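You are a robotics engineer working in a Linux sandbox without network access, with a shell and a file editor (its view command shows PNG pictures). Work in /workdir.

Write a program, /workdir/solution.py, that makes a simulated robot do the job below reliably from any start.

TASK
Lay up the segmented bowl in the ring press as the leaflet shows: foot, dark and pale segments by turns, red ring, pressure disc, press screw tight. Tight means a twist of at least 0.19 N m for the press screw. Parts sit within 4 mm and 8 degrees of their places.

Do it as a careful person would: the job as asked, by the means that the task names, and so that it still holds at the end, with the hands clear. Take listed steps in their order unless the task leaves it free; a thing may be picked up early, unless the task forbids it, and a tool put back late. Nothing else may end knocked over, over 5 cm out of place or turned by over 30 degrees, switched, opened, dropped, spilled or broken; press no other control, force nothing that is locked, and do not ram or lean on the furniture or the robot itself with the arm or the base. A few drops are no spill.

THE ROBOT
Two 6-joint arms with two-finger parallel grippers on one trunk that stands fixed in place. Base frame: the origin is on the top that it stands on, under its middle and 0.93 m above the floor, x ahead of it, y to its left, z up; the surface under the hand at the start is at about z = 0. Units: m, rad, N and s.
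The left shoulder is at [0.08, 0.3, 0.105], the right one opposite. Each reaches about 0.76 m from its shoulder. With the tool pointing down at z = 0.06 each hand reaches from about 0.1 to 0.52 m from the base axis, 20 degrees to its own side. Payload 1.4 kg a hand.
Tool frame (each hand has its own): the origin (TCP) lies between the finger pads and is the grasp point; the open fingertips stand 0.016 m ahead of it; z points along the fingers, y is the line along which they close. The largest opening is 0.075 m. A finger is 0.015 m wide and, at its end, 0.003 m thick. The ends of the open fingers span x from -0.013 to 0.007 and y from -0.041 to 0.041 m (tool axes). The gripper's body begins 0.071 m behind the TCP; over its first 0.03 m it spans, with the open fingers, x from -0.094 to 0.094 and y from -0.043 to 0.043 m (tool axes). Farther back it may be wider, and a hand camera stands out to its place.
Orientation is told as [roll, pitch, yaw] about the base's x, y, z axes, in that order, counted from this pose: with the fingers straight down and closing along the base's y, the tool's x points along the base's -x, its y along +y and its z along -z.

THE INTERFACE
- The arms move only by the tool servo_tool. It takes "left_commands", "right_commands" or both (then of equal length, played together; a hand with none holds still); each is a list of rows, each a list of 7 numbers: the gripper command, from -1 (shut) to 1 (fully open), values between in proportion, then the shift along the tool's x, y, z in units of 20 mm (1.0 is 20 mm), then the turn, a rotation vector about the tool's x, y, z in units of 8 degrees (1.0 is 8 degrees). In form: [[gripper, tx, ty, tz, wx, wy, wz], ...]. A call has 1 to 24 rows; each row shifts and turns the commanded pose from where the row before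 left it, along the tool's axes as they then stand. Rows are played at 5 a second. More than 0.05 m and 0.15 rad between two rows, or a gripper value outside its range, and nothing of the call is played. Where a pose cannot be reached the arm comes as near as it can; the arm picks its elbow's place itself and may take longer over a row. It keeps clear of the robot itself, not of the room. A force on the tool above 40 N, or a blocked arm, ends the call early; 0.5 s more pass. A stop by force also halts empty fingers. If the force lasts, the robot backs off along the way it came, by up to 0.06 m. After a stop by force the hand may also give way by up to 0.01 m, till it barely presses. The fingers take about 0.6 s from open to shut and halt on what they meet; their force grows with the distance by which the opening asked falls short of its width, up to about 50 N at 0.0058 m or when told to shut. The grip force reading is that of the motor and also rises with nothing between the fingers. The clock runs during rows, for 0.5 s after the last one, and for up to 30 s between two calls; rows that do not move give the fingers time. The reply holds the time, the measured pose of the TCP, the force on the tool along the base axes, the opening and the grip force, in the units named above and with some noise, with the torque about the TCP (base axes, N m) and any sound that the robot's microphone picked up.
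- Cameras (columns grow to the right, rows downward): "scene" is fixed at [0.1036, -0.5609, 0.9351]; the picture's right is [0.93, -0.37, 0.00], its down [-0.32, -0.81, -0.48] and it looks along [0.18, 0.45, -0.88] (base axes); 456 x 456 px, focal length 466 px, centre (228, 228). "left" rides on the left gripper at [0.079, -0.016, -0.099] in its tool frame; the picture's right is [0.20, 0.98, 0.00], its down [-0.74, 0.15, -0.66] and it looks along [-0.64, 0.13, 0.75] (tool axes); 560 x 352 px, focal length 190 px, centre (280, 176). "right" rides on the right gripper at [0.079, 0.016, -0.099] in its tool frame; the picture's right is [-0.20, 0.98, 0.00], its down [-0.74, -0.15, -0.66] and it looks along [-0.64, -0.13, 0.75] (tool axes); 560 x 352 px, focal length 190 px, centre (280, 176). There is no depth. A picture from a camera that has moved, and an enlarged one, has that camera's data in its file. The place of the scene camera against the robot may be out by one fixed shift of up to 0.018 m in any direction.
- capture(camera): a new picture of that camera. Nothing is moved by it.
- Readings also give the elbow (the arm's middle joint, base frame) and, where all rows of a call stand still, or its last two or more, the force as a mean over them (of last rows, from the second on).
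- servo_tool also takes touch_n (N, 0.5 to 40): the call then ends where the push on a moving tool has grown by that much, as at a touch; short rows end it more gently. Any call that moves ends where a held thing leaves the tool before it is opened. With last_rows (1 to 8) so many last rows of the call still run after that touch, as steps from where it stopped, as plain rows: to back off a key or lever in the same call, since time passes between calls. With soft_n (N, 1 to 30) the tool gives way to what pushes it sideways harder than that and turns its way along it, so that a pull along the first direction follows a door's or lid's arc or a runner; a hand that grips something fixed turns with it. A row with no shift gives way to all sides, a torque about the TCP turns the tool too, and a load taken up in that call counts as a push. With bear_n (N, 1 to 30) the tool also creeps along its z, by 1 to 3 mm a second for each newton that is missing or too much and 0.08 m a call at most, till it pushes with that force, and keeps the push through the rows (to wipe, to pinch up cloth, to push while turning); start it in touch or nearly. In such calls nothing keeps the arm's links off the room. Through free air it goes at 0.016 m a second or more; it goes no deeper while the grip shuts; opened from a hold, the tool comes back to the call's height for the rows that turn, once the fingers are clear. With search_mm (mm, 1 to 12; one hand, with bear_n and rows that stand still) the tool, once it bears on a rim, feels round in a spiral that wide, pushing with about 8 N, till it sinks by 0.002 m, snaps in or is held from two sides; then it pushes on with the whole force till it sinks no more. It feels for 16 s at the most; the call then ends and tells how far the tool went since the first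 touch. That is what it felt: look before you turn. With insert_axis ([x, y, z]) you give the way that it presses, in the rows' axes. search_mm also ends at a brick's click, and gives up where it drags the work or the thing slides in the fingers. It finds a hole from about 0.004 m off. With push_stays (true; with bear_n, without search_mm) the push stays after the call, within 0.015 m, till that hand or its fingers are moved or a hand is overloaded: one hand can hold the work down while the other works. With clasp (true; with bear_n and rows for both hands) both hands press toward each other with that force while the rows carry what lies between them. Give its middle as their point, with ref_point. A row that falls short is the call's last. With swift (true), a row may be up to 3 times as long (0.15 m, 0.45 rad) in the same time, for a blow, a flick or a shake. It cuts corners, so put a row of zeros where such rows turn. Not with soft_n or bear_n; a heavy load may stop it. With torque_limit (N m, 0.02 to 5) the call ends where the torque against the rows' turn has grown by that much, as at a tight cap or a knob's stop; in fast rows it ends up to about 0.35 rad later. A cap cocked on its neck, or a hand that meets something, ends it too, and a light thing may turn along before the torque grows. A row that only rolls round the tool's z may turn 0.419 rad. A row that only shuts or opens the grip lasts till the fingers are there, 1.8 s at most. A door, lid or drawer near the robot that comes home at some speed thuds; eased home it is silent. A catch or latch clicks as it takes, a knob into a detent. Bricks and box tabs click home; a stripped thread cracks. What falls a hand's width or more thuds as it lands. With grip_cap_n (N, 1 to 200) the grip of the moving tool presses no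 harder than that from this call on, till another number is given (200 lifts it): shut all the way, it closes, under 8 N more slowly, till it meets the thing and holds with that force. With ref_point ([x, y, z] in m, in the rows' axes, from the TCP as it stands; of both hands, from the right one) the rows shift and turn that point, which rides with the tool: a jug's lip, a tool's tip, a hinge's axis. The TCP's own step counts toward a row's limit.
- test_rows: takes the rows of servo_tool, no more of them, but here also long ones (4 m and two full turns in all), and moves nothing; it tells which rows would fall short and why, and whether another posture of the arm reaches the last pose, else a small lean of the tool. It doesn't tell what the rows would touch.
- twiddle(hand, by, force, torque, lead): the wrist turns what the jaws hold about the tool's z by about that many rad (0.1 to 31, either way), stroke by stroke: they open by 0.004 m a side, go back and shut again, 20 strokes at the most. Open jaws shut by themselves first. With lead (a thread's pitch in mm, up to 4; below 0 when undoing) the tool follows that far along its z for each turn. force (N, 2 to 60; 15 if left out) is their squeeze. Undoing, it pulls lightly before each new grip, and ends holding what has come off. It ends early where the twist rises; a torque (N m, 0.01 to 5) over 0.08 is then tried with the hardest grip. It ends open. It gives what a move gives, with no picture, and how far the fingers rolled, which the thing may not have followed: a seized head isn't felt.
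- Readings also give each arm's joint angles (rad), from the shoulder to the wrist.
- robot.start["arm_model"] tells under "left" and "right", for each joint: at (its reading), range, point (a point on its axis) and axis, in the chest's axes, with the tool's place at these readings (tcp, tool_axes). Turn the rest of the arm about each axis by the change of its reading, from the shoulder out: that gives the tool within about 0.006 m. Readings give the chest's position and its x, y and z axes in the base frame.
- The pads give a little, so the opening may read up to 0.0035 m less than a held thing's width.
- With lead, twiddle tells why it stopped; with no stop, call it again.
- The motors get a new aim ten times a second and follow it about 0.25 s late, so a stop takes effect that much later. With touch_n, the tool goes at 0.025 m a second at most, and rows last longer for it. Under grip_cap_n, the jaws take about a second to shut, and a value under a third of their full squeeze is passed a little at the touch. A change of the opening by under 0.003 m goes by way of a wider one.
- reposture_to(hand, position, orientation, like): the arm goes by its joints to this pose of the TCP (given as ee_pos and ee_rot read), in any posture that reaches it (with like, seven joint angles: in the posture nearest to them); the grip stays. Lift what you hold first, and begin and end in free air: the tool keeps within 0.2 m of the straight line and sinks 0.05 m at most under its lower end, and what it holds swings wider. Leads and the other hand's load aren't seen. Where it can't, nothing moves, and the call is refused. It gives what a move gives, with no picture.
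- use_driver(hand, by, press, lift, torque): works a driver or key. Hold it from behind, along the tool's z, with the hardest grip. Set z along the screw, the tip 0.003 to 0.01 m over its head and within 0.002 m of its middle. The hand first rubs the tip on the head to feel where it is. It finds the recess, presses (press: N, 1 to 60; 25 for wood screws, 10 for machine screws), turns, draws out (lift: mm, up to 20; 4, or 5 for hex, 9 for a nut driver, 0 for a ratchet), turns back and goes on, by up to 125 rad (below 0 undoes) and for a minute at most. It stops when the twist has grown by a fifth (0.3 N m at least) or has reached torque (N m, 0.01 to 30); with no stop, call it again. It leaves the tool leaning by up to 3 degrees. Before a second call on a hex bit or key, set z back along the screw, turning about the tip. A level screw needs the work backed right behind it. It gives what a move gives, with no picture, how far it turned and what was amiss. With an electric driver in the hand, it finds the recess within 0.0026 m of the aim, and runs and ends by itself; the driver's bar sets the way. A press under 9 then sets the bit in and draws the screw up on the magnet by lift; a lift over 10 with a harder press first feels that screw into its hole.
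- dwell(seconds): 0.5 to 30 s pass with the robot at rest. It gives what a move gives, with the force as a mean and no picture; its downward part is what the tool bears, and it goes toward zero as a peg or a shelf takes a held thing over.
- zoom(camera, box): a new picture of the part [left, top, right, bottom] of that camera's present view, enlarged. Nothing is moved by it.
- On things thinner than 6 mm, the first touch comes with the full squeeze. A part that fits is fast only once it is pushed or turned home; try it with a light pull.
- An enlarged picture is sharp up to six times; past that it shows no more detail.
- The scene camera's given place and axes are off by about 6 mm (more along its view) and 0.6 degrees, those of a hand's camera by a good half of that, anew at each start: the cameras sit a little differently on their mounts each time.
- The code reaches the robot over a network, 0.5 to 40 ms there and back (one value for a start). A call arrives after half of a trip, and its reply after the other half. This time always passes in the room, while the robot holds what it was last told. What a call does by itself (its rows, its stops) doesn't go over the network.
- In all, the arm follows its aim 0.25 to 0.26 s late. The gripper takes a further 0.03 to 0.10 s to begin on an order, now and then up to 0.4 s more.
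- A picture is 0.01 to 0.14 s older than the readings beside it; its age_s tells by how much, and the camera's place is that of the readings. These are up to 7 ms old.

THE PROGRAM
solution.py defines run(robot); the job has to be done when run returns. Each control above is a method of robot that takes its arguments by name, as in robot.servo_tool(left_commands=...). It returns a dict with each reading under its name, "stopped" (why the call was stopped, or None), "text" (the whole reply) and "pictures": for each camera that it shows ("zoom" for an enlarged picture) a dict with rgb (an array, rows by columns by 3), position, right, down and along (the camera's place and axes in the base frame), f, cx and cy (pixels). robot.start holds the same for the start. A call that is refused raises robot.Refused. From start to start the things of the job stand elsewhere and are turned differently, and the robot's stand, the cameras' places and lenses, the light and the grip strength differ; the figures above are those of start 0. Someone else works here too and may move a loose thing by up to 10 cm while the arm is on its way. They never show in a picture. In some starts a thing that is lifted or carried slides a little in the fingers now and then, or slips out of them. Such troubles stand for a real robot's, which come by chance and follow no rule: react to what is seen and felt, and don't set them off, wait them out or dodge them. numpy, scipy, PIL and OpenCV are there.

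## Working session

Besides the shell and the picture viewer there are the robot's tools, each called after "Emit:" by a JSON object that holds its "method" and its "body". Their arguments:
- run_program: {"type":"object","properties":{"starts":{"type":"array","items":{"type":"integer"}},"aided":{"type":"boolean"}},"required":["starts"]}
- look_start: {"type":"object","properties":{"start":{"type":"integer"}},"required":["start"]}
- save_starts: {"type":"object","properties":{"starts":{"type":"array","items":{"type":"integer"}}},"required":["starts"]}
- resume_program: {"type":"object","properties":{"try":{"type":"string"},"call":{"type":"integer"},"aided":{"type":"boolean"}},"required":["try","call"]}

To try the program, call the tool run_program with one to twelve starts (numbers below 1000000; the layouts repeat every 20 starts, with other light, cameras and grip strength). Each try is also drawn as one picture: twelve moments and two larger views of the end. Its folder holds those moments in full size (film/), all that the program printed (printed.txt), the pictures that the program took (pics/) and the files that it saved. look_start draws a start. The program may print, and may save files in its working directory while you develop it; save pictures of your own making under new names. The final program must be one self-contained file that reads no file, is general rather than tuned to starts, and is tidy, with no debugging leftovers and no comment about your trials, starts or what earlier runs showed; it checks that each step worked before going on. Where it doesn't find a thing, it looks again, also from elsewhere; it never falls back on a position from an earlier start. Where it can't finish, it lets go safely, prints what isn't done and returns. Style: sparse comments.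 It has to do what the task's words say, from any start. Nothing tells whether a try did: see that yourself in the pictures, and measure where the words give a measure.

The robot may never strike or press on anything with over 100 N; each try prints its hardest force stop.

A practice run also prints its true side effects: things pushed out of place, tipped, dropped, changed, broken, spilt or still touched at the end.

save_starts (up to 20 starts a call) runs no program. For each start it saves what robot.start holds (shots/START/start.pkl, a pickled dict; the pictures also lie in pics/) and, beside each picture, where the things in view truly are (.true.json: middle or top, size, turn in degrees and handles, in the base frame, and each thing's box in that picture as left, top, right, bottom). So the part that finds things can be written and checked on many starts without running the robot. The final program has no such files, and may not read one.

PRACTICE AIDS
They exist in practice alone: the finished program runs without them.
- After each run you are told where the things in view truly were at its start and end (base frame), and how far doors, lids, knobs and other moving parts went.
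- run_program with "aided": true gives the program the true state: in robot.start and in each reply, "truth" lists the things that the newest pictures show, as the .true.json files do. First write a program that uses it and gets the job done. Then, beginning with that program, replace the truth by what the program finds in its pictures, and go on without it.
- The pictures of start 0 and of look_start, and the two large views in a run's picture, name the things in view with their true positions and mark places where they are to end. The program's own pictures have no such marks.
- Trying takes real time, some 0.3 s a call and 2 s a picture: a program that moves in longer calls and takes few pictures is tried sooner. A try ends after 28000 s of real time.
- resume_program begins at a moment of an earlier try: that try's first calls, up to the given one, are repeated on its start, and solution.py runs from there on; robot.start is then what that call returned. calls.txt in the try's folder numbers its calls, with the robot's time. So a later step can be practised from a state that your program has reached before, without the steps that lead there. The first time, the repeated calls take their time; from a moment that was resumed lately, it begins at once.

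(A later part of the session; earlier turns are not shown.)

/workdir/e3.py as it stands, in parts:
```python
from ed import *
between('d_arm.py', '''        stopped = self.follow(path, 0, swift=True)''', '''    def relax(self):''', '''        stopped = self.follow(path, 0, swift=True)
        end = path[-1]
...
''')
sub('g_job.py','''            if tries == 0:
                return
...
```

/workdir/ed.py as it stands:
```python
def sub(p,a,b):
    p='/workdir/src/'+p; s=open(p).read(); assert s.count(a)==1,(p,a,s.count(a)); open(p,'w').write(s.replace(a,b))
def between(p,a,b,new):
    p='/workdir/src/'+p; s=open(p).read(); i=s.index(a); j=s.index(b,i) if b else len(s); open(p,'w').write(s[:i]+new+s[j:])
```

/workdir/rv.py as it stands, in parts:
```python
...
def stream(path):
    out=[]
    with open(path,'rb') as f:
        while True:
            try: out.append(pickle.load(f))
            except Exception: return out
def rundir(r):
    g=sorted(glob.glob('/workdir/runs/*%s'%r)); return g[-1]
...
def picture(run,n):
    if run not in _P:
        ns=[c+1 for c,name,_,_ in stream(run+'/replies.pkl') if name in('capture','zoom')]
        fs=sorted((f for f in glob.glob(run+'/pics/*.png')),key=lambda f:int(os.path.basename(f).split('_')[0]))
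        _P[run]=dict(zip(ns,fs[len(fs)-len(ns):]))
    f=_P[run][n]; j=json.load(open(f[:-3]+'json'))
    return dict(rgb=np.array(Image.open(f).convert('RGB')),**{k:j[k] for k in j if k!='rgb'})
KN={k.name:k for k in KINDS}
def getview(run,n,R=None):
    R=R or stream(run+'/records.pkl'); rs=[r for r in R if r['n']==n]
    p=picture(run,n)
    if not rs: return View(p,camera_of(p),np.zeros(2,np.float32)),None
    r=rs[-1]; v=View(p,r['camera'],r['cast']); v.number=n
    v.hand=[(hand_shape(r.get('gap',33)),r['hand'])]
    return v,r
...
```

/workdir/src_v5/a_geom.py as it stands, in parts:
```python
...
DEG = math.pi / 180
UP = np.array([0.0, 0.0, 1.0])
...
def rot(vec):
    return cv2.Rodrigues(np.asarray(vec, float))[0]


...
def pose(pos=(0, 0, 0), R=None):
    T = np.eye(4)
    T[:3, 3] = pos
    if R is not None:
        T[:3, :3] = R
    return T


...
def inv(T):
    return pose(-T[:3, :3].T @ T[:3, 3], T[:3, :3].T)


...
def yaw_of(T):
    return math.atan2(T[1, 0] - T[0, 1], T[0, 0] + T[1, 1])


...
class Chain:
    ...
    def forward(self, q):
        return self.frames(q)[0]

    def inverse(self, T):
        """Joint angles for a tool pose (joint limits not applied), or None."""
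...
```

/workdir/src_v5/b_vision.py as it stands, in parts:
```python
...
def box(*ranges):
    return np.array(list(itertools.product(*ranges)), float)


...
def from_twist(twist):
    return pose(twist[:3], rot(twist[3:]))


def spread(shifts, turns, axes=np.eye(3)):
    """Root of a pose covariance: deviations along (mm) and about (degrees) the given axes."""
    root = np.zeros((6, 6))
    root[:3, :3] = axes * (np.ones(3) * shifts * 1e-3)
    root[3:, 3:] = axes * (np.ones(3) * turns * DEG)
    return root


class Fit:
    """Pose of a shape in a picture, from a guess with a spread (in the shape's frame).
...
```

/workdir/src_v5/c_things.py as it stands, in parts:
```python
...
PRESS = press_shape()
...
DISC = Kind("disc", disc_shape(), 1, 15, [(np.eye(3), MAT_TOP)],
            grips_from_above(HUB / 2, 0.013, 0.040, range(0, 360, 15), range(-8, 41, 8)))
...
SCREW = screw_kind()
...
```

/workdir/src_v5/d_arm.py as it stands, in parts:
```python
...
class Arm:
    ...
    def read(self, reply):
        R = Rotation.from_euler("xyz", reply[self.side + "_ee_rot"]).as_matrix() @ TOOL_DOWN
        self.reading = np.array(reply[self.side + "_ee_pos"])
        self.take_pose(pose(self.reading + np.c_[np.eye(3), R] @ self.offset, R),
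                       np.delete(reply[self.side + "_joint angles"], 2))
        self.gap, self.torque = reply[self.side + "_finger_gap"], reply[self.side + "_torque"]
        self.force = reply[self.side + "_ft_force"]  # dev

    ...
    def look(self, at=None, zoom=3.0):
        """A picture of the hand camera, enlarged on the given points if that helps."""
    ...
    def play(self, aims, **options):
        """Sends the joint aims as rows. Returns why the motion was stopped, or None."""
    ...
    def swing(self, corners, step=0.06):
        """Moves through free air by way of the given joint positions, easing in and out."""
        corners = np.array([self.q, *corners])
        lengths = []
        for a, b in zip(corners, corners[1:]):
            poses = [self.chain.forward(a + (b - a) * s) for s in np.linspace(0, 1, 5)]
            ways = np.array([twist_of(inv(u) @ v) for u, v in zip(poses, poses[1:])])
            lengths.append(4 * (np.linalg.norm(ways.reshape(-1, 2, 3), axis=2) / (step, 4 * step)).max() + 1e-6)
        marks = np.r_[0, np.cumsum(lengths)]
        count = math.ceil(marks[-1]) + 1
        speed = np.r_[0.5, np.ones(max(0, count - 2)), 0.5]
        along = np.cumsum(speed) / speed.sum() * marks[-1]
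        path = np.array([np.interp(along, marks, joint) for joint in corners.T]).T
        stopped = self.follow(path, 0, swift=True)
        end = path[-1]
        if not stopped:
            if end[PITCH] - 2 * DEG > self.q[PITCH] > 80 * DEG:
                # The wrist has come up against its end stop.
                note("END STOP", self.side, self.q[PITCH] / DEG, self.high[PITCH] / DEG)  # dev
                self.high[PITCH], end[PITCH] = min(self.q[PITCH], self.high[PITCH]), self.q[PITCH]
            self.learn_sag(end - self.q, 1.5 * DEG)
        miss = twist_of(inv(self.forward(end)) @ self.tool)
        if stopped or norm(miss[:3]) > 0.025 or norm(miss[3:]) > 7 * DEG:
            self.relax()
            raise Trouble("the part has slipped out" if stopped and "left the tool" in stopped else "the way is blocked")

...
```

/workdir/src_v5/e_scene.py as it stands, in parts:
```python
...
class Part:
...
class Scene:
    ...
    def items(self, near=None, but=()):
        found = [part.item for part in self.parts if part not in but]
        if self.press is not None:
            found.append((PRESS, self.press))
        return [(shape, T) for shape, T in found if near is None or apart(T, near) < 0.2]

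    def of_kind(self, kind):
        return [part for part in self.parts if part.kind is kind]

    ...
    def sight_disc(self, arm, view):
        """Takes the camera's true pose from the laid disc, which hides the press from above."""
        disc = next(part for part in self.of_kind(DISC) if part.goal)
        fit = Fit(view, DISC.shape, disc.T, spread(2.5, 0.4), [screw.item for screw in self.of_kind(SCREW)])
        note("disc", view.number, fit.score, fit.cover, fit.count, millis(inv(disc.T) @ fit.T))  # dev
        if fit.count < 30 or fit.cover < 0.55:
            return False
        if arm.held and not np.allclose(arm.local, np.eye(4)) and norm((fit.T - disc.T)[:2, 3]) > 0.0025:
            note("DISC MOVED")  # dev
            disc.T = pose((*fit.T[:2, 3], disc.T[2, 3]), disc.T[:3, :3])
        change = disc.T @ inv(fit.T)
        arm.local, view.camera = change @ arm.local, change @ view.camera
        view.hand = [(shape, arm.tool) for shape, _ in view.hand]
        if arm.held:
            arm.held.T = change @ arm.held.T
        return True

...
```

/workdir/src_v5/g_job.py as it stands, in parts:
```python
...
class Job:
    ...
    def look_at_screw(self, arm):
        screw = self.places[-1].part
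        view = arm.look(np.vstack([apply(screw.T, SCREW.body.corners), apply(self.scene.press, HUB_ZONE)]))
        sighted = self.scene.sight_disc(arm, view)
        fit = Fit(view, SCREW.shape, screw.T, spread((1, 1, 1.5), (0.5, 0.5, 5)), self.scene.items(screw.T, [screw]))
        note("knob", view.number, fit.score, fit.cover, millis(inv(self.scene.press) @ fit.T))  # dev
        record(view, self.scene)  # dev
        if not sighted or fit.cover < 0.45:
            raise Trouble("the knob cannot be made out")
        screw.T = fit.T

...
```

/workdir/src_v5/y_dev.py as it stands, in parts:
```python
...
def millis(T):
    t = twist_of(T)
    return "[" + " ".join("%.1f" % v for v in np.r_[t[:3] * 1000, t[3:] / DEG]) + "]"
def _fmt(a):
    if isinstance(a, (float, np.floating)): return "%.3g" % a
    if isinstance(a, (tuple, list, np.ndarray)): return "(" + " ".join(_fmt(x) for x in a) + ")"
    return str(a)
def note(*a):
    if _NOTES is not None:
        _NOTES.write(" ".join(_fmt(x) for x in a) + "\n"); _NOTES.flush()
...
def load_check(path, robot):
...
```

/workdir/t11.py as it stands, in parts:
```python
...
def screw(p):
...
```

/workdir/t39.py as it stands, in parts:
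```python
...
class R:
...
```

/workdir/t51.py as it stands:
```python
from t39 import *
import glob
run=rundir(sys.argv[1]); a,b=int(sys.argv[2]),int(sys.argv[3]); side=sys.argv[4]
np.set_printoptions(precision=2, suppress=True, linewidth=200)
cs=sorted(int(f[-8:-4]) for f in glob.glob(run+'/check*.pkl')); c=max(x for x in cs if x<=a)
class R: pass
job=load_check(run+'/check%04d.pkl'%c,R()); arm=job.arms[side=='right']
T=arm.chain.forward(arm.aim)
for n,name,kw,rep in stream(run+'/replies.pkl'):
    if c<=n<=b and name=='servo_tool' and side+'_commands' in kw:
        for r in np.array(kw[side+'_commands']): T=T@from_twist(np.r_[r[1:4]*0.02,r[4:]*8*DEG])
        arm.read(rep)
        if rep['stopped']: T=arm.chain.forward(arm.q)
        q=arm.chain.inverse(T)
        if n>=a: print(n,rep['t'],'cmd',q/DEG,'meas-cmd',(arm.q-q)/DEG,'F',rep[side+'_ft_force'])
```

```bash
cd /workdir && cat > t56.py <<'E'
import glob,re,numpy as np
for run in sorted(glob.glob('runs/024_*')+glob.glob('runs/023_*')):
    D=[];K=[]
    for l in open(run+'/notes.txt'):
        w=l.split()
        if w[0]=='disc' : D.append([float(x) for x in w[1:5]])
        if w[0]=='knob' : K.append([float(x) for x in w[1:4]])
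    if not D: continue
    D=np.array(D);K=np.array(K); p=lambda a:np.percentile(a,[0,10,50]).round(2)
    print(run[5:],'disc sc',p(D[:,1]),'cov',p(D[:,2]),'n',p(D[:,3]),'low',D[D[:,2]<0.8,0],'| knob',*((p(K[:,1]),p(K[:,2])) if len(K) else ()))
E
python t56.py; grep -B4 -A6 "TROUBLE 848" runs/024_start49/notes.txt | cut -c1-110;  grep -B4 -A6 "TROUBLE 804" runs/024_start50/notes.txt | cut -c1-110
```

```text
023_start22 disc sc [0.65 0.67 0.69] cov [0.92 0.92 0.94] n [116.  117.3 126. ] low [] | knob [0.35 0.37 0.45] [0.63 0.68 0.82]
023_start23 disc sc [0.68 0.71 0.73] cov [0.92 0.95 0.97] n [110.  112.  121.5] low [] | knob [0.35 0.4  0.49] [0.59 0.64 0.81]
023_start26 disc sc [0.71 0.73 0.74] cov [0.92 0.95 0.97] n [109.  110.3 116. ] low [] | knob [0.36 0.38 0.4 ] [0.73 0.73 0.76]
023_start27 disc sc [0.66 0.7  0.71] cov [0.93 0.94 0.96] n [106.  114.6 121. ] low [] | knob [0.32 0.41 0.47] [0.63 0.75 0.83]
023_start29 disc sc [0.6  0.62 0.67] cov [0.86 0.91 0.94] n [109.  116.3 123. ] low [] | knob [0.42 0.44 0.52] [0.67 0.76 0.84]
023_start30 disc sc [0.7  0.7  0.72] cov [0.94 0.94 0.96] n [116.  117.7 126. ] low [] | knob [0.42 0.44 0.47] [0.72 0.73 0.81]
023_start31 disc sc [0.65 0.67 0.69] cov [0.91 0.93 0.95] n [101.  113.3 121.5] low [] | knob [0.31 0.37 0.45] [0.6  0.74 0.83]
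023_start33 disc sc [0.67 0.69 0.71] cov [0.93 0.93 0.96] n [117. 119. 124.] low [] | knob [0.42 0.46 0.52] [0.72 0.75 0.84]
023_start36 disc sc [0.69 0.71 0.72] cov [0.91 0.94 0.96] n [108. 110. 116.] low [] | knob [0.44 0.44 0.49] [0.73 0.75 0.82]
023_start37 disc sc [0.62 0.63 0.67] cov [0.86 0.88 0.93] n [101. 106. 125.] low [] | knob [0.37 0.43 0.48] [0.57 0.7  0.83]
024_start44 disc sc [0.65 0.65 0.69] cov [0.92 0.93 0.94] n [107.  110.8 120. ] low [] | knob [0.33 0.36 0.44] [0.54 0.66 0.82]
024_start45 disc sc [0.72 0.73 0.76] cov [0.95 0.95 0.97] n [105.  106.9 121.5] low [] | knob [0.36 0.38 0.42] [0.76 0.78 0.82]
024_start48 disc sc [0.66 0.67 0.71] cov [0.91 0.93 0.95] n [120.  122.2 132. ] low [] | knob [0.45 0.48 0.5 ] [0.74 0.75 0.81]
024_start49 disc sc [0.64 0.69 0.71] cov [0.87 0.93 0.95] n [103.  109.9 115.5] low [] | knob [0.21 0.33 0.41] [0.36 0.63 0.78]
024_start50 disc sc [0.67 0.69 0.72] cov [0.9  0.93 0.96] n [108. 115. 121.] low [] | knob [0.16 0.34 0.43] [0.28 0.56 0.75]
024_start52 disc sc [0.6  0.62 0.66] cov [0.9  0.9  0.94] n [109.  115.7 125.5] low [] | knob [0.47 0.48 0.52] [0.75 0.78 0.85]
024_start54 disc sc [0.42 0.44 0.52] cov [0.89 0.93 0.96] n [108. 111. 119.] low [] | knob [0.31 0.36 0.46] [0.52 0.65 0.78]
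024_start55 disc sc [0.62 0.64 0.67] cov [0.88 0.92 0.93] n [113.  114.4 120. ] low [] | knob [0.33 0.4  0.5 ] [0.6  0.75 0.88]
024_start56 disc sc [0.66 0.69 0.71] cov [0.92 0.93 0.95] n [116. 119. 124.] low [] | knob [0.37 0.42 0.45] [0.71 0.78 0.84]
024_start57 disc sc [0.63 0.64 0.67] cov [0.88 0.9  0.94] n [117.  119.4 126. ] low [] | knob [0.38 0.46 0.49] [0.69 0.78 0.82]
024_start58 disc sc [0.72 0.73 0.74] cov [0.92 0.93 0.95] n [122.  124.4 131. ] low [] | knob [0.44 0.46 0.51] [0.81 0.84 0.89]
024_start59 disc sc [0.38 0.67 0.7 ] cov [0.57 0.92 0.95] n [ 89.  104.8 124. ] low [701.] | knob [0.34 0.41 0.48] [0.66 0.7  0.84]
knob 842 0.327 0.636 [4.0 1.1 98.8 0.5 1.7 76.6]
stroke 123 2.42 (-0.04 0.32 0.06) 0.0427
disc 849 0.636 0.872 109 [-0.9 1.8 -0.4 0.1 -0.4 0.0]
knob 849 0.211 0.364 [2.2 -3.7 96.9 1.8 0.2 -52.6]
TROUBLE 848 the knob cannot be made out
CHECKPOINT 19 call 849 t 732 cpu 76.4
route 0 0.00172 (0.00854 0.03)
route 0.17 0.00131 (0.03 0.00767)
disc 853 0.724 0.961 103 [-0.1 1.0 -0.8 0.1 -0.5 0.0]
knob 853 0.381 0.594 [0.3 -0.4 99.8 0.5 0.5 -49.2]
disc 855 0.727 0.922 116 [-0.4 -2.3 0.8 -0.0 -0.2 -0.1]
knob 798 0.384 0.57 [-1.9 -1.4 98.8 0.2 -0.4 124.1]
stroke 119 2.43 (0.16 0.51 0.06) 0.0423
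disc 805 0.704 0.965 113 [0.1 0.3 -0.2 0.1 0.1 0.0]
knob 805 0.156 0.281 [1.4 2.3 97.6 -0.1 -0.6 7.2]
TROUBLE 804 the knob cannot be made out
CHECKPOINT 19 call 805 t 774 cpu 74.7
route 0 0.002 (0.0119 0.03)
route 0.17 0.000277 (0.03 0.00872)
disc 809 0.779 1 108 [0.3 1.4 -0.1 -0.2 0.1 -0.0]
knob 809 0.448 0.741 [0.2 0.3 97.7 0.2 -0.5 9.1]
disc 811 0.75 0.991 113 [0.1 -0.2 0.3 -0.0 0.1 -0.1]
```

```bash
cd /workdir && sed -n '/^class Edges/,$p' src/b_vision.py
```

```text
class Edges:
    """The edges found in a picture near those that a shape at a given pose would show."""

    def __init__(self, view, shape, T, others, reach):
        eye = apply(inv(T), view.camera[:3, 3])
        rows = shape.samples
        sight = unit(eye - rows[:, :3])
        facing = np.c_[(sight * rows[:, 6:9]).sum(1), (sight * rows[:, 9:12]).sum(1)]
        outline = (facing > 0).sum(1) == 1
        crease = (facing > 0.13).all(1) & (rows[:, 12] == 0)
        to_camera = inv(view.camera) @ T
        local = apply(to_camera, rows[:, :3])
        keep = (outline | crease) & view.inside(view.pixels(local), 4) & (local[:, 2] > 0.02)
        keep[keep] = ~hidden_by(view, apply(T, rows[keep, :3]), others)
        if len(shape.solids) > 1:
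            keep[keep] = ~shape.hides(eye, rows[keep, :3], -0.0004)
        rows, local, outline = rows[keep], local[keep], outline[keep]
        self.count = len(rows)
        if self.count < 8:
            self.count = 0
            return
        self.points, self.outline, self.reach = rows[:, :3], outline, reach
        self.pixels = view.pixels(local)
        R = to_camera[:3, :3]
        tangent = unit(view.pixels(local + 1e-4 * rows[:, 3:6] @ R.T) - self.pixels)
        outward = view.pixels(local + 1e-4 * (rows[:, 6:9] + rows[:, 9:12]) @ R.T) - self.pixels
        normal = tangent[:, ::-1] * (1, -1)
        self.normal = normal * np.where((normal * outward).sum(1) < 0, -1, 1)[:, None]
        pull = np.c_[self.normal, -(self.normal * local[:, :2]).sum(1) / local[:, 2]] * view.f / local[:, 2:]
        pull = pull @ R
        self.slope = np.c_[pull, np.cross(self.points, pull)]

        steps = np.arange(-reach - 3, reach + 4)
        line = self.pixels[:, None] + steps[None, :, None] * self.normal[:, None]
        profile = sum(view.sample(line + k * tangent[:, None]) for k in (-1.5, 0, 1.5)) / 3
        contrast = np.linalg.norm(profile[:, 2:] - profile[:, :-2], axis=2)
        before, here, after = contrast[:, 1:-3], contrast[:, 2:-2], contrast[:, 3:-1]
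        relative = here / (profile[:, 3:-3].mean(2) + 40)
        self.weight = np.where((here > before) & (here >= after), relative ** 2 / (relative ** 2 + 0.07 ** 2), 0)
        self.offset = steps[3:-3] + np.clip(0.5 * (after - before) / (2 * here - before - after + 1e-6), -0.5, 0.5)
        if shape.material:
            like = view.likeness(profile, shape.material) ** 0.3
            inner, outer = np.maximum(like[:, :-6], like[:, 1:-5]), like[:, 6:]
            fits = np.where(outline[:, None], inner * (1 - 0.35 * outer), 0.7 * np.minimum(inner, outer))
            self.weight = self.weight * np.where(rows[:, 13:] > 0, 0.12 + 0.88 * fits, 0.8)

    def support(self, shifts, width):
        """Each sample's best evidence near the given shift, and where that lies."""
        near = self.weight * np.exp(-0.5 * ((self.offset - shifts[:, None]) / width) ** 2)
        best = near.argmax(axis=1)
        index = np.arange(self.count)
        return near[index, best], self.offset[index, best]

    def search(self, mean, root, tries=1500):
        """The pose change, drawn from the prior, that puts most samples on edges."""
        table = cv2.GaussianBlur(cv2.dilate(self.weight.astype(np.float32), np.ones((1, 3))), (5, 1), 1.0)
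        table = np.pad(table, ((0, 0), (1, 1)))
        some = np.arange(0, self.count, max(1, self.count // 90))
        gain = (self.slope[some] @ root).astype(np.float32)
        start = (self.slope[some] @ mean + self.reach + 1.5).astype(np.float32)
        rng = np.random.default_rng(0)
        draws = rng.standard_normal((tries, 6), np.float32)
        draws[0] = 0
        for spread in (0.4, 0.15, None):
            cell = np.clip(draws @ gain.T + start, 0, table.shape[1] - 1).astype(int)
            score = table[some, cell].mean(axis=1) - 0.002 * (draws ** 2).sum(axis=1)
            best = draws[np.argsort(-score)[:12]]
            if spread:
                draws = np.repeat(best, tries // 24, axis=0)
                draws = np.vstack([best, draws + spread * rng.standard_normal(draws.shape, np.float32)])
        return mean + root @ best[0]


def twist_of(T):
    return np.r_[T[:3, 3], rotvec(T)]


def from_twist(twist):
    return pose(twist[:3], rot(twist[3:]))


def spread(shifts, turns, axes=np.eye(3)):
    """Root of a pose covariance: deviations along (mm) and about (degrees) the given axes."""
    root = np.zeros((6, 6))
    root[:3, :3] = axes * (np.ones(3) * shifts * 1e-3)
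    root[3:, 3:] = axes * (np.ones(3) * turns * DEG)
    return root


class Fit:
    """Pose of a shape in a picture, from a guess with a spread (in the shape's frame).

    `score` is the mean evidence of the edge samples, `cover` the share of them that lie on an edge.
    """

    def __init__(self, view, shape, guess, root, others=(), reaches=(12, 5, 3), start=None):
        self.T = guess if start is None else start
        self.score = self.cover = 0.0
        self.count = 0
        self.covariance = root @ root.T
        prior = np.linalg.inv(self.covariance)
        for stage, reach in enumerate(reaches):
            edges = Edges(view, shape, self.T, others, reach)
            if not edges.count:
                self.score = self.cover = self.count = 0
                return
            home = twist_of(inv(self.T) @ guess)
            step = np.zeros(6)
            if reach > 6:
                step = edges.search(home if stage == 0 and start is None else step, root / (1 + 2 * stage))
            gain = min(1.0, 120 / edges.count) * 2.0
            for width in (2.0, 1.4, 1.0, 0.8) if reach > 3 else (1.0, 0.8, 0.7):
                weight, target = edges.support(edges.slope @ step, width)
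                weighted = edges.slope.T * (weight * gain)
                information = weighted @ edges.slope + prior
                step = np.linalg.solve(information, weighted @ target + prior @ home)
            self.T = self.T @ from_twist(step)
        weight, _ = edges.support(edges.slope @ step, 0.9)
        self.score, self.cover, self.count = float(weight.mean()), float((weight > 0.15).mean()), edges.count
        self.covariance = np.linalg.inv(information)
```

```bash
cd /workdir && cat t39.py; cat t43.py; cat rv.py | head -40
```

```text
from rv import *
class R:
    def test_rows(s,**k): return {'text':''}
def state(run,n):
    cs=[c for c in sorted(glob.glob(run+'/check*.pkl')) if int(c[-8:-4])<=n]
    job=load_check(cs[-1],R())
    rep=[r for r in stream(run+'/replies.pkl') if r[0]<=n and r[1]=='servo_tool'][-1][3]
    for a in job.arms: a.read(rep); a.aim=a.q.copy(); a.opening=a.gap
    return job
if __name__=='__main__':
    run=rundir('023_start24'); job=state(run,1077); P=job.planner; arm=job.arms[1]
    rec=[r for r in stream(run+'/records.pkl') if r['n']==1078][-1]
    disc=job.scene.of_kind(DISC)[0]; disc.T=[T for a,T,_,_ in rec['parts'] if a=='disc'][0]
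    arm.held,arm.hold=disc,inv(arm.tool)@disc.T
    print('disc',mmdeg(disc.T),'q',arm.q/DEG)
    job2=state(run,1078); goal=job2.arms[1].q; print('goal',goal/DEG)
    cs=P.route(arm,goal)
    for c in cs: print(c/DEG, mmdeg(arm.forward(c)@arm.hold))
    corners=[arm.q,*cs]
    obs=P.obstacles([disc])
    for a,b in zip(corners,corners[1:]):
        for q in np.linspace(a,b,6)[1:]:
            T=arm.forward(q)@arm.hold
            print(mmdeg(T),[(j,round(clearance(DISC.shape,T,[o])*1000)) for j,o in enumerate(obs) if clearance(DISC.shape,T,[o])<0.025])
    for r in stream(run+'/replies.pkl'):
        if 1077<=r[0]<=1080: print(r[0],r[1],np.round(r[2].get('right_commands',0),1), r[3].get('right_ft_force'))
from rv import *
import dv
run=rundir(sys.argv[1]); R=stream(run+'/records.pkl')
OF=dv.Fit
class F2(OF):
    def __init__(s,view,shape,*a,**k):
        super().__init__(view,shape,*a,**k)
        if shape is SCREW.shape: print('   fit %.2f %.2f %d'%(s.score,s.cover,s.count),s.T[:3,3]*1000,s.T[:3,2]*100,'from',a[0][:3,2]*100,sc.convincing(view,SCREW,s),sc.in_full_view(view,SCREW,s))
dv.Fit=F2; dv.note=lambda *a: print(*[_fmt(x) for x in a]); from dv import _fmt
ims=[]
for n in map(int,sys.argv[2:]):
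    v,r=getview(run,n,R); sc=Scene(); sc.press=r['press']; sc.parts=[Part(KN[a],T) for a,T,_,_ in r['parts'] if a!='screw']
    print(n); sc.detect(v,'black',{})
    im=draw(v,[p.item for p in sc.of_kind(SCREW)],2); m=cv2.resize(v.mask('black').astype(np.uint8),None,fx=2,fy=2)>0; im[m]=im[m]//2+(0,0,120); ims.append(im)
show(ims,2,0.55)
"""rv.py run n1 n2 ... : draw the recorded model on pictures"""
from dv import *
import sys,os
from PIL import Image
def stream(path):
    out=[]
    with open(path,'rb') as f:
        while True:
            try: out.append(pickle.load(f))
            except Exception: return out
def rundir(r):
    g=sorted(glob.glob('/workdir/runs/*%s'%r)); return g[-1]
_P={}
def picture(run,n):
    if run not in _P:
        ns=[c+1 for c,name,_,_ in stream(run+'/replies.pkl') if name in('capture','zoom')]
        fs=sorted((f for f in glob.glob(run+'/pics/*.png')),key=lambda f:int(os.path.basename(f).split('_')[0]))
        _P[run]=dict(zip(ns,fs[len(fs)-len(ns):]))
    f=_P[run][n]; j=json.load(open(f[:-3]+'json'))
    return dict(rgb=np.array(Image.open(f).convert('RGB')),**{k:j[k] for k in j if k!='rgb'})
KN={k.name:k for k in KINDS}
def getview(run,n,R=None):
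    R=R or stream(run+'/records.pkl'); rs=[r for r in R if r['n']==n]
    p=picture(run,n)
    if not rs: return View(p,camera_of(p),np.zeros(2,np.float32)),None
    r=rs[-1]; v=View(p,r['camera'],r['cast']); v.number=n
    v.hand=[(hand_shape(r.get('gap',33)),r['hand'])]
    return v,r
def overlay(run,n,R=None,k=2):
    v,r=getview(run,n,R); im=draw(v,[],k,text=str(n))
    if r is None: return im
    items=[(KN[a].shape,T) for a,T,_,_ in r['parts']]+([(PRESS,r['press'])] if r['press'] is not None else [])
    for it,seen in zip(items,[p[2] for p in r['parts']]+[None]):
        draw(v,[it],k,[o for o in items if o is not it],im,(0,255,0) if seen else (0,255,255) if seen is None else (255,255,0))
    return im
if __name__=='__main__':
    run=rundir(sys.argv[1]); R=stream(run+'/records.pkl'); ns=[min((r["n"] for r in R),key=lambda n:abs(n-int(a))) for a in sys.argv[2:]]
    show([overlay(run,n,R) for n in ns],2 if len(ns)<=4 else 3,0.55 if len(ns)<=4 else 0.42)
```

```bash
cd /workdir && cat > t57.py <<'E'
from rv import *
for name in sys.argv[1:]:
    run=rundir(name); R=stream(run+'/records.pkl')
    ns=[int(l.split()[1]) for l in open(run+'/notes.txt') if l.startswith('knob')]
    old=[];new=[]
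    for n in ns:
        v,r=getview(run,n,R)
        T=[T for a,T,_,_ in r['parts'] if a=='screw'][0]; D=[T for a,T,_,_ in r['parts'] if a=='disc'][0]
        others=[(KN[a].shape,U) for a,U,_,_ in r['parts'] if a!='screw']+[(PRESS,r['press'])]
        f=Fit(v,SCREW.shape,T,spread((1,1,1.5),(0.5,0.5,5)),others)
        G=pose((*D[:2,3],T[2,3]),rot(UP*yaw_of(T)))
        g=Fit(v,SCREW.shape,G,spread((1,1,1.5),(0.5,0.5,5)),others)
        d=lambda f:np.r_[(f.T-r['press'])[:3,3]*1000,yaw_of(f.T)/DEG].round(1)
        old.append(f.score);new.append(g.score)
        if abs(f.score-g.score)>0.05: print(' ',n,'%.2f %.2f'%(f.score,f.cover),d(f),'| %.2f %.2f'%(g.score,g.cover),d(g))
    print(name,np.mean(old).round(3),np.mean(new).round(3),np.min(old).round(2),np.min(new).round(2))
E
python t57.py 024_start49 024_start50 024_start44 024_start54 024_start59 024_start55; python rv.py 024_start49 842 849;
```

```text
  798 0.44 0.81 [  2.4   1.4 103.4   7.4] | 0.52 0.93 [ -0.7  -0.  103.4  11.3]
  805 0.48 0.81 [   0.4    0.3  103.  -116.1] | 0.59 0.93 [  -0.3    0.2  102.8 -109.3]
  814 0.38 0.63 [  2.2   1.1 102.4 130.5] | 0.49 0.84 [ -0.5   0.2 102.4 135.2]
  828 0.46 0.79 [   2.7   -0.2  101.2 -104.5] | 0.56 0.91 [  -0.1    1.1  101.4 -102.3]
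  842 0.33 0.64 [ 4.   1.  98.8 75.4] | 0.41 0.75 [ -0.4   0.2 100.6  73.9]
  849 0.21 0.36 [  2.2  -3.7  96.9 -53.7] | 0.35 0.60 [ -0.6   0.1 100.2 -48.1]
  853 0.38 0.59 [  0.3  -0.4  99.8 -50.4] | 0.43 0.71 [  0.6   1.1  99.6 -51.6]
  889 0.42 0.77 [  1.3   1.   97.8 162.2] | 0.49 0.89 [  0.7  -1.   98.1 165.5]
024_start49 0.421 0.455 0.21 0.34
  745 0.31 0.55 [  1.    0.2 101.6  61.4] | 0.41 0.69 [ -0.4  -0.7 101.3  66.9]
  767 0.28 0.52 [  1.6   0.2  99.3 121.9] | 0.36 0.61 [ -0.6  -0.6 100.1 127.2]
  789 0.39 0.70 [   1.3   -0.4   99.  -173.8] | 0.50 0.90 [  -1.     0.1   99.  -176.9]
  805 0.16 0.28 [ 1.4  2.2 97.6  5.8] | 0.42 0.69 [-0.8 -0.8 98.1  8.8]
024_start50 0.413 0.441 0.16 0.36
  1087 0.43 0.80 [  0.7   0.4  97.8 131.3] | 0.48 0.89 [ -2.3  -1.3  97.9 136.7]
024_start44 0.428 0.438 0.33 0.35
  773 0.50 0.77 [  -2.4   -0.9  105.3 -118.4] | 0.55 0.86 [  -1.6   -1.   104.8 -119.3]
  782 0.35 0.58 [ -1.2   2.4 105.  131.6] | 0.51 0.86 [ -1.6  -0.3 104.4 129.6]
  809 0.45 0.71 [   0.2   -0.2  103.4 -114.4] | 0.52 0.88 [  -1.8   -1.1  103.3 -110.1]
  823 0.33 0.55 [ -0.5   1.8 103.   70.9] | 0.52 0.80 [ -1.8  -0.1 102.7  72.2]
  829 0.37 0.67 [  1.4   0.3 101.9   4.7] | 0.49 0.85 [ -1.8  -1.1 102.3   7.4]
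  835 0.46 0.83 [   1.7   -2.3  101.4 -110.4] | 0.57 0.91 [  -1.9    0.3  102.  -109.2]
  848 0.40 0.72 [  0.   -0.8 101.2 131.2] | 0.48 0.84 [ -1.9   0.1 101.4 130. ]
  870 0.31 0.52 [ -0.4   1.8 101.  -52. ] | 0.44 0.81 [ -1.9   0.2 100.7 -52. ]
  877 0.41 0.76 [   0.7   -1.4  100.2 -110.9] | 0.49 0.86 [  -1.8    0.2  100.5 -110.5]
  897 0.43 0.76 [ 0.1 -0.8 99.5 71.9] | 0.53 0.90 [-2.   0.2 99.7 70. ]
  912 0.36 0.74 [  0.7   0.2  98.8 -56.6] | 0.46 0.80 [ -1.4  -1.1  98.9 -52.4]
  940 0.38 0.77 [  0.6   0.   97.4 -56.4] | 0.46 0.84 [ -1.7  -1.1  97.5 -51.8]
  953 0.40 0.76 [  0.8  -0.5  96.5 105.9] | 0.50 0.93 [ -2.   -0.7  96.8 106.6]
  969 0.37 0.67 [ 1.1 -1.2 96.5 81.2] | 0.47 0.85 [-1.8  0.  96.9 85.7]
024_start54 0.448 0.5 0.31 0.44
  759 0.36 0.67 [  -1.5    0.7  105.3 -156.1] | 0.43 0.79 [  -2.7   -0.   105.5 -154.2]
  766 0.34 0.72 [ -2.5  -0.  105.2  83.5] | 0.40 0.81 [ -4.1  -0.7 105.6  83.7]
  965 0.41 0.67 [  0.6   0.5 100.7  87.7] | 0.48 0.83 [ -0.5  -0.7 100.9  88.5]
  1011 0.41 0.66 [  1.1   1.   97.  -32.4] | 0.48 0.84 [ -0.5  -0.7  97.3 -32.4]
024_start59 0.477 0.487 0.34 0.4
  1078 0.51 0.88 [ -0.6  -2.1 104.5  11.5] | 0.57 0.93 [ -0.1  -1.6 104.4  16. ]
  1099 0.46 0.77 [  2.3  -0.1 102.9  14.6] | 0.57 0.93 [ -0.2  -1.7 102.9  19.8]
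  1119 0.38 0.70 [  2.7  -0.  100.1  11.9] | 0.44 0.75 [ -0.7  -2.  101.6  18.4]
  1126 0.46 0.84 [  -0.6   -2.   101.1 -105.6] | 0.52 0.91 [  -0.6   -1.8  101.  -103.1]
  1141 0.33 0.59 [  2.   -0.3 100.   15.8] | 0.40 0.75 [-0.5 -2.  99.9 19.6]
  1170 0.41 0.77 [  -0.1   -1.7   98.2 -101.2] | 0.53 0.94 [  -0.4   -1.8   97.8 -101.4]
  1177 0.46 0.81 [  0.7  -1.4  97.2 133.4] | 0.53 0.94 [ -0.4  -1.7  97.3 138.5]
  1191 0.49 0.80 [  2.7  -1.9  96.7 -36.3] | 0.56 0.94 [ -0.5  -0.8  96.8 -31.8]
024_start55 0.494 0.533 0.33 0.4
```

View /workdir/v/a.png

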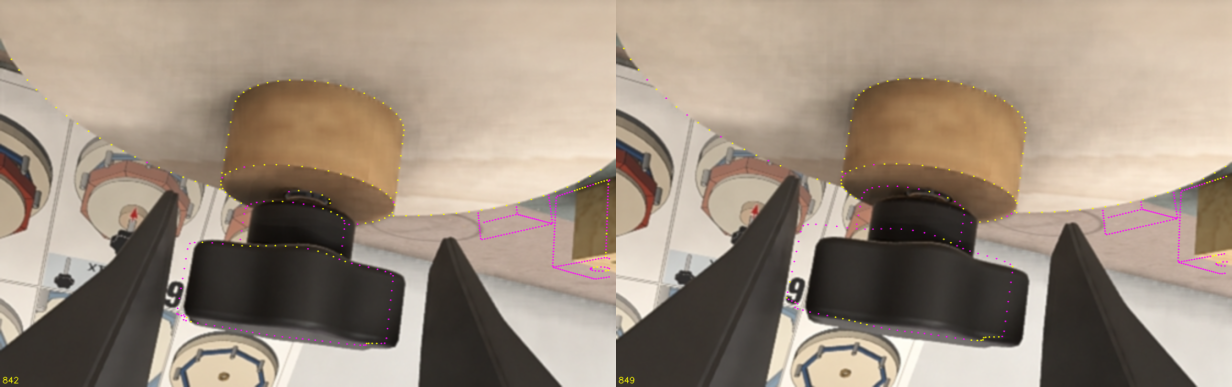

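```bash
cd /workdir && cat > e4.py <<'E'
from ed import *
sub('g_job.py','''        screw = self.places[-1].part
        view = arm.look(np.vstack''','''        disc, screw = (place.part for place in self.places[-2:])
        view = arm.look(np.vstack''')
sub('g_job.py','''        fit = Fit(view, SCREW.shape, screw.T, spread((1, 1, 1.5), (0.5, 0.5, 5)), self.scene.items(screw.T, [screw]))
''','''        in_hub = pose((*disc.T[:2, 3], screw.T[2, 3]), rot(UP * yaw_of(screw.T)))
        fit = Fit(view, SCREW.shape, in_hub, spread((1, 1, 1.5), (0.5, 0.5, 5)), self.scene.items(in_hub, [screw]))
''')
between('e_scene.py','''        fit = Fit(view, DISC.shape, disc.T, spread(2.5, 0.4)''','''        if arm.held and not np.allclose''','''        screws = [screw.item for screw in self.of_kind(SCREW)]
        fit = Fit(view, DISC.shape, disc.T, spread(2.5, 0.4), screws)
        for aside in box((-0.006, 0, 0.006), (-0.006, 0, 0.006), (-0.004, 0.004)) if fit.cover < 0.82 else ():
            other = Fit(view, DISC.shape, pose(aside) @ disc.T, spread(3, 0.7), screws)
            fit = other if other.score > fit.score + 0.03 else fit
        note("disc", view.number, fit.score, fit.cover, fit.count, millis(inv(disc.T) @ fit.T))  # dev
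        if fit.count < 30 or fit.cover < 0.65:
            return False
''')
E
python e4.py; python build.py; cat > t58.py <<'E'
from rv import *
import dv
from dv import _fmt
dv.note=lambda *a: print(*[_fmt(x) for x in a])
run=rundir('024_start59'); R=stream(run+'/records.pkl')
v,r=getview(run,701,R)
sc=Scene(); sc.press=r['press']; sc.parts=[Part(KN[a],T) for a,T,_,_ in r['parts']]
disc=sc.of_kind(DISC)[0]; disc.goal=1; screw=sc.of_kind(SCREW)[0]
ch=disc.T@from_twist(np.r_[-0.0046,-0.0054,0.0011,0,-0.9*DEG,0])@inv(disc.T)
v.camera=ch@v.camera; screw.T=ch@screw.T; v.hand=[(v.hand[0][0],ch@v.hand[0][1])]
class A: held=None; local=np.eye(4); tool=np.eye(4)
sc.sight_disc(A(),v)
E
python t58.py; grep -n "TIGHT" -B2 -A2 runs/024_start5[489]/notes.txt | cut -c1-120
```

```text
2347 lines
disc 701 0.739 0.988 85 [-9.5 -0.7 4.0 -0.2 -3.9 -0.0]
runs/024_start54/notes.txt-9-press 12 (0.657 0.877 894)
runs/024_start54/notes.txt-10-press off [1.4 1.7 -2.4 0.2 0.2 0.1]
runs/024_start54/notes.txt:11:TIGHT route 0.3 -0.022 (0.03 0.0223)
runs/024_start54/notes.txt-12-press 15 (0.657 0.875 867)
runs/024_start54/notes.txt-13-press off [0.8 -1.2 0.8 -0.4 0.1 0.2]
runs/024_start54/notes.txt:14:TIGHT route 0.3 -0.0153 (0.021 0.03)
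runs/024_start54/notes.txt-15-press 18 (0.638 0.839 958)
runs/024_start54/notes.txt-16-press off [-1.7 -2.0 0.9 -0.4 0.0 -0.3]
--
runs/024_start58/notes.txt-9-press 12 (0.617 0.838 858)
runs/024_start58/notes.txt-10-press off [-1.3 -4.6 -0.5 -0.1 0.0 0.0]
runs/024_start58/notes.txt:11:TIGHT route 0.3 -0.00733 (0.03 0.03)
runs/024_start58/notes.txt-12-press 15 (0.616 0.853 887)
runs/024_start58/notes.txt-13-press off [0.2 0.2 -2.7 0.4 -0.0 -0.1]
--
runs/024_start59/notes.txt-29-press 32 (0.624 0.847 922)
runs/024_start59/notes.txt-30-press off [-0.7 -2.7 -2.2 -0.2 0.6 -0.3]
runs/024_start59/notes.txt:31:TIGHT route 0.3 -0.00502 (0.03 0.03)
runs/024_start59/notes.txt-32-press 35 (0.641 0.857 908)
runs/024_start59/notes.txt-33-press off [-1.1 1.9 -0.2 -0.1 0.1 0.2]
```

```bash
cd /workdir && python t51.py 024_start59 696 707 left; python t51.py 023_start37 233 240 left; python - <<'E'
from rv import *
for name,ns in (('024_start59',(701,703,707)),('023_start37',(236,238,245))):
    run=rundir(name)
    for n in ns: p=picture(run,n); print(name,n,{k:p[k] for k in p if k in('age_s','t')}, list(p))
E
```

```text
696 588.0 cmd [ -1.83  12.74 100.29  29.9  108.01  21.67] meas-cmd [-0.08  0.27  0.12  0.26 -0.23  0.12] F [0.4, -0.5, 0.4]
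697 590.3 cmd [ -1.74  12.84  85.63  45.21 108.    21.87] meas-cmd [-0.07 -0.36  1.15 -0.37 -0.34  0.03] F [-0.7, -0.9, -1.8]
699 592.6 cmd [35.73 -4.94 90.81 52.81 93.14  2.92] meas-cmd [-0.66  0.36  0.1  -0.27  1.32  0.01] F [1.1, -0.6, 0.0]
701 593.9 cmd [37.13  1.23 82.54 59.31 93.6   5.28] meas-cmd [-0.28 -0.34  0.96 -0.05  0.05 -0.11] F [-1.6, 1.5, -3.0]
703 594.6 cmd [36.34  1.8  81.54 60.24 93.07  4.7 ] meas-cmd [ 0.36 -0.05  0.59  0.12  0.57  0.34] F [-1.3, 0.3, -1.6]
704 595.4 cmd [36.18  0.87 82.47 59.5  92.97  4.79] meas-cmd [0.37 0.23 0.34 0.34 0.43 0.15] F [1.7, -1.5, 1.8]
705 596.1 cmd [36.08  1.74 81.5  60.19 93.17  4.95] meas-cmd [ 0.16 -0.14  0.6   0.26  0.15 -0.05] F [-1.1, 0.2, -2.0]
707 596.9 cmd [36.02  0.66 82.76 59.19 93.29  4.87] meas-cmd [ 0.09  0.53 -0.07  0.67 -0.12 -0.  ] F [0.0, 0.7, -0.4]
234 213.4 cmd [ 49.69  53.11  28.62  80.91  72.25 -35.79] meas-cmd [ -0.19   4.19 -10.4    5.27  -0.23  -0.31] F [-1.6, 1.9, 0.1]
236 215.2 cmd [ 49.85  46.24  45.05  70.38  71.5  -35.4 ] meas-cmd [-0.04 -0.08  1.69 -0.63  0.24 -0.41] F [0.9, 0.3, -0.6]
238 216.9 cmd [ 49.39  43.24  48.66  68.11  71.47 -35.31] meas-cmd [ 0.13  0.34  0.07 -0.1   0.22 -0.15] F [3.3, -3.0, 0.8]
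239 217.8 cmd [ 49.79  44.23  47.75  68.98  71.58 -35.83] meas-cmd [-0.06 -0.39  0.22 -0.43  0.01 -0.06] F [2.6, -3.6, 1.1]
240 219.0 cmd [ 49.53  44.34  48.78  69.05  71.77 -35.26] meas-cmd [ 0.16 -0.07  0.39 -0.37 -0.05 -0.15] F [-3.0, 3.6, -0.1]
024_start59 701 {'age_s': 0.051} ['rgb', 'position', 'right', 'down', 'along', 'f', 'cx', 'cy', 'age_s']
024_start59 703 {'age_s': 0.023} ['rgb', 'position', 'right', 'down', 'along', 'f', 'cx', 'cy', 'age_s']
024_start59 707 {'age_s': 0.028} ['rgb', 'position', 'right', 'down', 'along', 'f', 'cx', 'cy', 'age_s']
023_start37 236 {'age_s': 0.037} ['rgb', 'position', 'right', 'down', 'along', 'f', 'cx', 'cy', 'age_s']
023_start37 238 {'age_s': 0.031} ['rgb', 'position', 'right', 'down', 'along', 'f', 'cx', 'cy', 'age_s']
023_start37 245 {'age_s': 0.047} ['rgb', 'position', 'right', 'down', 'along', 'f', 'cx', 'cy', 'age_s']
```

```bash
cd /workdir && cat > t59.py <<'E'
from t39 import *
import glob
np.set_printoptions(precision=1, suppress=True, linewidth=200)
def series(run, side):
    cs=sorted(glob.glob(run+'/check*.pkl')); ns=[int(f[-8:-4]) for f in cs]
    job=load_check(cs[0],R()); arm=job.arms[side=='right']; out=[]; T=None
    for n,name,kw,rep in stream(run+'/replies.pkl'):
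        if T is None and name=='servo_tool':
            arm.read(job.robot.start); T=arm.chain.forward(arm.q)
        if name=='servo_tool' and side+'_commands' in kw:
            rows=np.array(kw[side+'_commands']); qs=[arm.chain.inverse(T)]
            for r in rows: T=T@from_twist(np.r_[r[1:4]*0.02,r[4:]*8*DEG]); qs.append(arm.chain.inverse(T))
            arm.read(rep)
            if rep['stopped']: T=arm.chain.forward(arm.q)
            if 'out of reach' in rep['text']: break
            q=qs[-1]
            if q is not None and qs[-2] is not None: out.append((n,q/DEG,(arm.q-q)/DEG,kw.get('swift',False),len(rows),(q-qs[-2])/DEG))
    return out
if __name__=='__main__':
  A=[]
  for run in sorted(glob.glob('runs/%s*'%sys.argv[1])):
    for side in ('left','right'):
        A+=[(run[9:],side[0],*o) for o in series(run,side)]
  for sw in (True,False):
    D=np.array([abs(a[4]) for a in A if a[5]==sw]); print('swift',sw,len(D),[np.percentile(D,p,axis=0) for p in (50,90,99)])
  for a in sorted([a for a in A if a[5]],key=lambda a:-abs(a[4]).max())[:25]: print(*a)
E
python t59.py 024
```

```text
swift True 1273 [array([0.2, 0.4, 0.4, 0.3, 0.2, 0.3]), array([0.6, 1. , 1.2, 0.8, 0.5, 0.8]), array([1. , 1.5, 2.1, 1.6, 0.8, 1.3])]
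swift False 5262 [array([0.2, 0.3, 0.4, 0.3, 0.2, 0.2]), array([0.4, 0.8, 1. , 0.9, 0.5, 0.7]), array([0.9, 1.3, 1.8, 1.7, 2.1, 2.6])]
start55 r 640 [34.1 27.9 64.3 76.7 88.3 11.9] [-2.  -7.8 10.8 -1.8  2.  17.3] True 8 [ 0.7  2.8 -3.9  0.6 -0.6 -5.7]
start52 l 257 [ 43.3  52.1  29.7  81.8  73.8 -42.6] [ 0.1 -3.2  5.9 -3.  -0.1  0.1] True 7 [ 2.2  4.8 -7.5  2.3  0.3  2.3]
start54 l 985 [-21.  -12.9 103.2  82.   85.4  -1.9] [-0.1 -2.9  1.5  1.1  0.8  1.9] True 13 [-3.  -1.6  1.6  1.5 -0.3 -0.4]
start58 r 102 [ 51.7  44.6  49.9  81.7  83.9 -39.4] [-0.2 -1.7  2.8 -1.4 -0.2 -0. ] True 4 [ 1.2  4.7 -4.1  1.1  0.   1.2]
start48 l 216 [ 48.2  40.   50.3  82.7  84.9 -45.7] [-0.1  1.5 -2.8  1.3  0.1  0.4] True 7 [ 2.6  4.4 -6.3  2.  -0.6 -3.8]
start56 r 513 [ 52.1  41.   43.1  80.6 114.   78. ] [-0.2 -1.5  2.6 -1.7 -0.4 -0.3] True 7 [ 3.1  4.8 -7.2  4.4  1.2  4.7]
start54 r 181 [69.  48.  42.4 84.1 98.  60.6] [-0.2 -1.5  2.5 -1.4  0.3 -0.1] True 7 [ 3.3  3.9 -5.5  3.  -0.3  3.1]
start59 l 797 [  3.5  34.4  57.6  85.2 131.5 101.4] [ 1.5 -0.3 -0.   0.7 -2.5  0.1] True 7 [-3.6  1.5 -0.7  0.   0.2  2.6]
start52 l 309 [44.7 39.3 52.  81.9 96.5 45.4] [ 0.1 -1.3  2.3 -1.1 -0.   0.7] True 9 [ 1.7  2.  -2.9  0.8 -0.1 -4.3]
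start57 r 104 [59.5 42.8 53.5 75.2 91.  28.8] [ 0.1  1.  -2.3  1.3 -0.1  0.1] True 12 [ 3.6  2.5 -2.  -0.3  0.1  1.3]
start55 l 244 [ 39.7  44.   44.3  80.6  75.3 -48.4] [-0.1 -1.4  2.2 -1.  -0.1 -0.2] True 6 [ 3.   4.8 -7.3  2.1  0.3  3.1]
start44 l 317 [ 40.5  42.3  45.2  78.2  76.  -47.5] [ 0.3  1.2 -2.2  1.   0.2  0.4] True 7 [-0.4  5.3 -7.2  3.1 -1.8 -6.3]
start44 r 213 [36.8 36.1 57.4 77.5 89.  -3.6] [ 0.1 -1.8  2.2 -0.8 -0.  -0. ] True 9 [ 0.   3.9 -0.1  0.   0.   0. ]
start50 l 765 [ 62.6  49.5  32.3  80.8 128.6  64.6] [ 0.  -1.4  2.2 -1.1  0.  -0.3] True 6 [  1.7  15.5 -28.4  26.    8.7  23.6]
start59 r 540 [ 63.7  46.7  36.   69.8 110.8  42.5] [-0.1 -1.2  2.1 -1.8 -0.3 -0.4] True 8 [ 2.9  4.3 -6.7  3.1  0.5  1.1]
start44 l 1041 [ 56.6  25.1  71.6  67.2 129.5  72.2] [-0.1 -1.4  2.1 -1.2 -0.3 -0.7] True 7 [  1.5   8.9 -13.6  17.6   6.4  21.9]
start44 r 764 [52.2 34.9 53.7 75.5 97.4 32.6] [-0.2 -0.6  2.1 -1.3 -0.1 -0.6] True 12 [ 3.7  1.7 -2.7  1.5  0.   0.3]
start55 r 886 [-23.9 -21.4 135.8  66.1  85.6  22.6] [-0.2 -1.  -0.9  2.1  0.6  0.1] True 12 [-3.3 -2.8  4.1 -0.6 -1.2 -2.2]
start48 l 559 [ 73.5  51.5  36.5  85.8 107.9  68.3] [-0.   0.8 -2.1  0.8 -0.2 -0.4] True 15 [-0.   3.5  0.1 -0.  -0.  -0. ]
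start52 r 230 [ 30.6  27.8  70.3  73.   86.1 -14. ] [-0.1 -1.4  2.1 -0.7 -0.2 -0.4] True 9 [-0.1  4.   0.  -0.   0.   0.1]
start52 l 284 [44.1 38.8 53.4 69.9 90.5  0.8] [ 0.  -1.2  2.1 -1.1  0.  -0.2] True 6 [ 1.6  4.8 -7.   1.2  1.4  6. ]
start54 l 807 [ 59.8  47.5  36.6  79.4 123.7  63.4] [-0.2 -1.2  2.  -1.3 -0.4 -0.7] True 6 [  1.7  13.8 -25.2  23.8   8.8  22.7]
start59 l 1057 [-19.9 -13.  100.1  82.1  88.5  -2.6] [ 0.1 -1.3  1.   0.3  0.9  2. ] True 8 [-4.2 -0.6 -0.2  3.  -0.9 -1.2]
start58 r 503 [ 25.4  33.8  56.3  86.   83.1 -43.5] [ 0.1 -1.1  2.  -1.  -0.  -0. ] True 8 [-2.4  1.7 -2.8  1.2  0.1  4.2]
start48 l 755 [ 63.9  17.9  82.   67.2 131.7  68.1] [-0.7 -1.   1.9 -2.  -0.5 -1.4] True 7 [  1.7   8.3 -11.6  16.4   6.3  22. ]
```

```bash
cd /workdir && cat > e5.py <<'E'
from ed import *
sub('d_arm.py','''        speed = np.r_[0.5, np.ones(max(0, count - 2)), 0.5]
''','''        speed = np.r_[0.5, np.ones(max(0, count - 2)), 0.55, 0.2, 0]
''')
sub('d_arm.py','''        end = path[-1]
        if not stopped:
''','''        end = path[-1]
        if not stopped and abs(end - self.q).max() > 1.6 * DEG:
            # Stretched out, the arm rings for a while.
            stopped = self.play([self.aim] * 2)
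        if not stopped:
''')
E
python e5.py; python build.py; grep -n "STANDS\|KEEP_OUT" src/c_things.py; sed -n '/^STANDS/,+4p;/^KEEP_OUT/,+4p' src/c_things.py; cat t42.py
```

```text
2350 lines
220:KEEP_OUT = [Shape().solid(np.array([(x, y, z) for y in (-0.25, 0.25) for x, z in
222:KEEP_OUT += [Shape().solid(box((-0.25, 0.25), (0.6 * side, 0.63 * side), (-0.05, 0.2))) for side in (1, -1)]
224:STANDS = [(Shape().solid(box((-0.08, 0.04), (-0.06, 0.06), (0, 0.4))), np.eye(4))]
225:STANDS += [(Shape().solid(slab(ngon(0.03, 8), 0, 0.13)), shift(0.08, 0.3 * side)) for side in (1, -1)]
KEEP_OUT = [Shape().solid(np.array([(x, y, z) for y in (-0.25, 0.25) for x, z in
                                    ((0.225, -0.05), (0.29, 0.2), (0.33, 0.2), (0.33, -0.05))]))]
KEEP_OUT += [Shape().solid(box((-0.25, 0.25), (0.6 * side, 0.63 * side), (-0.05, 0.2))) for side in (1, -1)]
# The robot's own trunk and the stands of its arms.
STANDS = [(Shape().solid(box((-0.08, 0.04), (-0.06, 0.06), (0, 0.4))), np.eye(4))]
STANDS = [(Shape().solid(box((-0.08, 0.04), (-0.06, 0.06), (0, 0.4))), np.eye(4))]
STANDS += [(Shape().solid(slab(ngon(0.03, 8), 0, 0.13)), shift(0.08, 0.3 * side)) for side in (1, -1)]
WALNUT = segment_kind("walnut", 4, 0.029, 0.062, 0.009)
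MAPLE = segment_kind("maple", 4, 0.029, 0.062, 0.009)
RED = segment_kind("red", 8, 0.042, 0.074, 0.012)
from t39 import *
run=rundir(sys.argv[1]); n=int(sys.argv[2])
reps=[r for r in stream(run+'/replies.pkl') if r[1]=='servo_tool']
cs=sorted(glob.glob(run+'/check*.pkl')); c=([c for c in cs if int(c[-8:-4])<n] or cs[:1])[-1]
job=load_check(c,R()); last=[r for r in reps if r[0]<n][-1]; cur=[r for r in reps if r[0]>=n][0]
for a in job.arms: a.read(last[3]); a.aim=a.q.copy(); a.opening=a.gap
arm=job.arms[0 if 'left_commands' in cur[2] else 1]; q0=arm.q; arm.read(cur[3]); goal=arm.q; arm.q=q0
print(cur[0],arm.side,q0/DEG,goal/DEG,mmdeg(arm.tool),'other',mmdeg(job.arms[1-job.arms.index(arm)].tool))
P=job.planner; cs=[q0,*P.route(arm,goal)]
obs=P.obstacles()+[(s,np.eye(4)) for s in STANDS]+[(hand_bulk(75),o.tool) for o in job.arms if o is not arm]
names=[p.kind.name for p in job.scene.parts]+['press','leaf','endL','endR','trunk','baseL','baseR','hand']
for a,b in zip(cs,cs[1:]):
    for q in np.linspace(a,b,9)[1:]:
        T=arm.forward(q); l=[(names[j],round(clearance(hand_bulk(75),T,[o])*1000)) for j,o in enumerate(obs) if clearance(hand_bulk(75),T,[o])<0.012]
        if l: print(mmdeg(T),l)
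```

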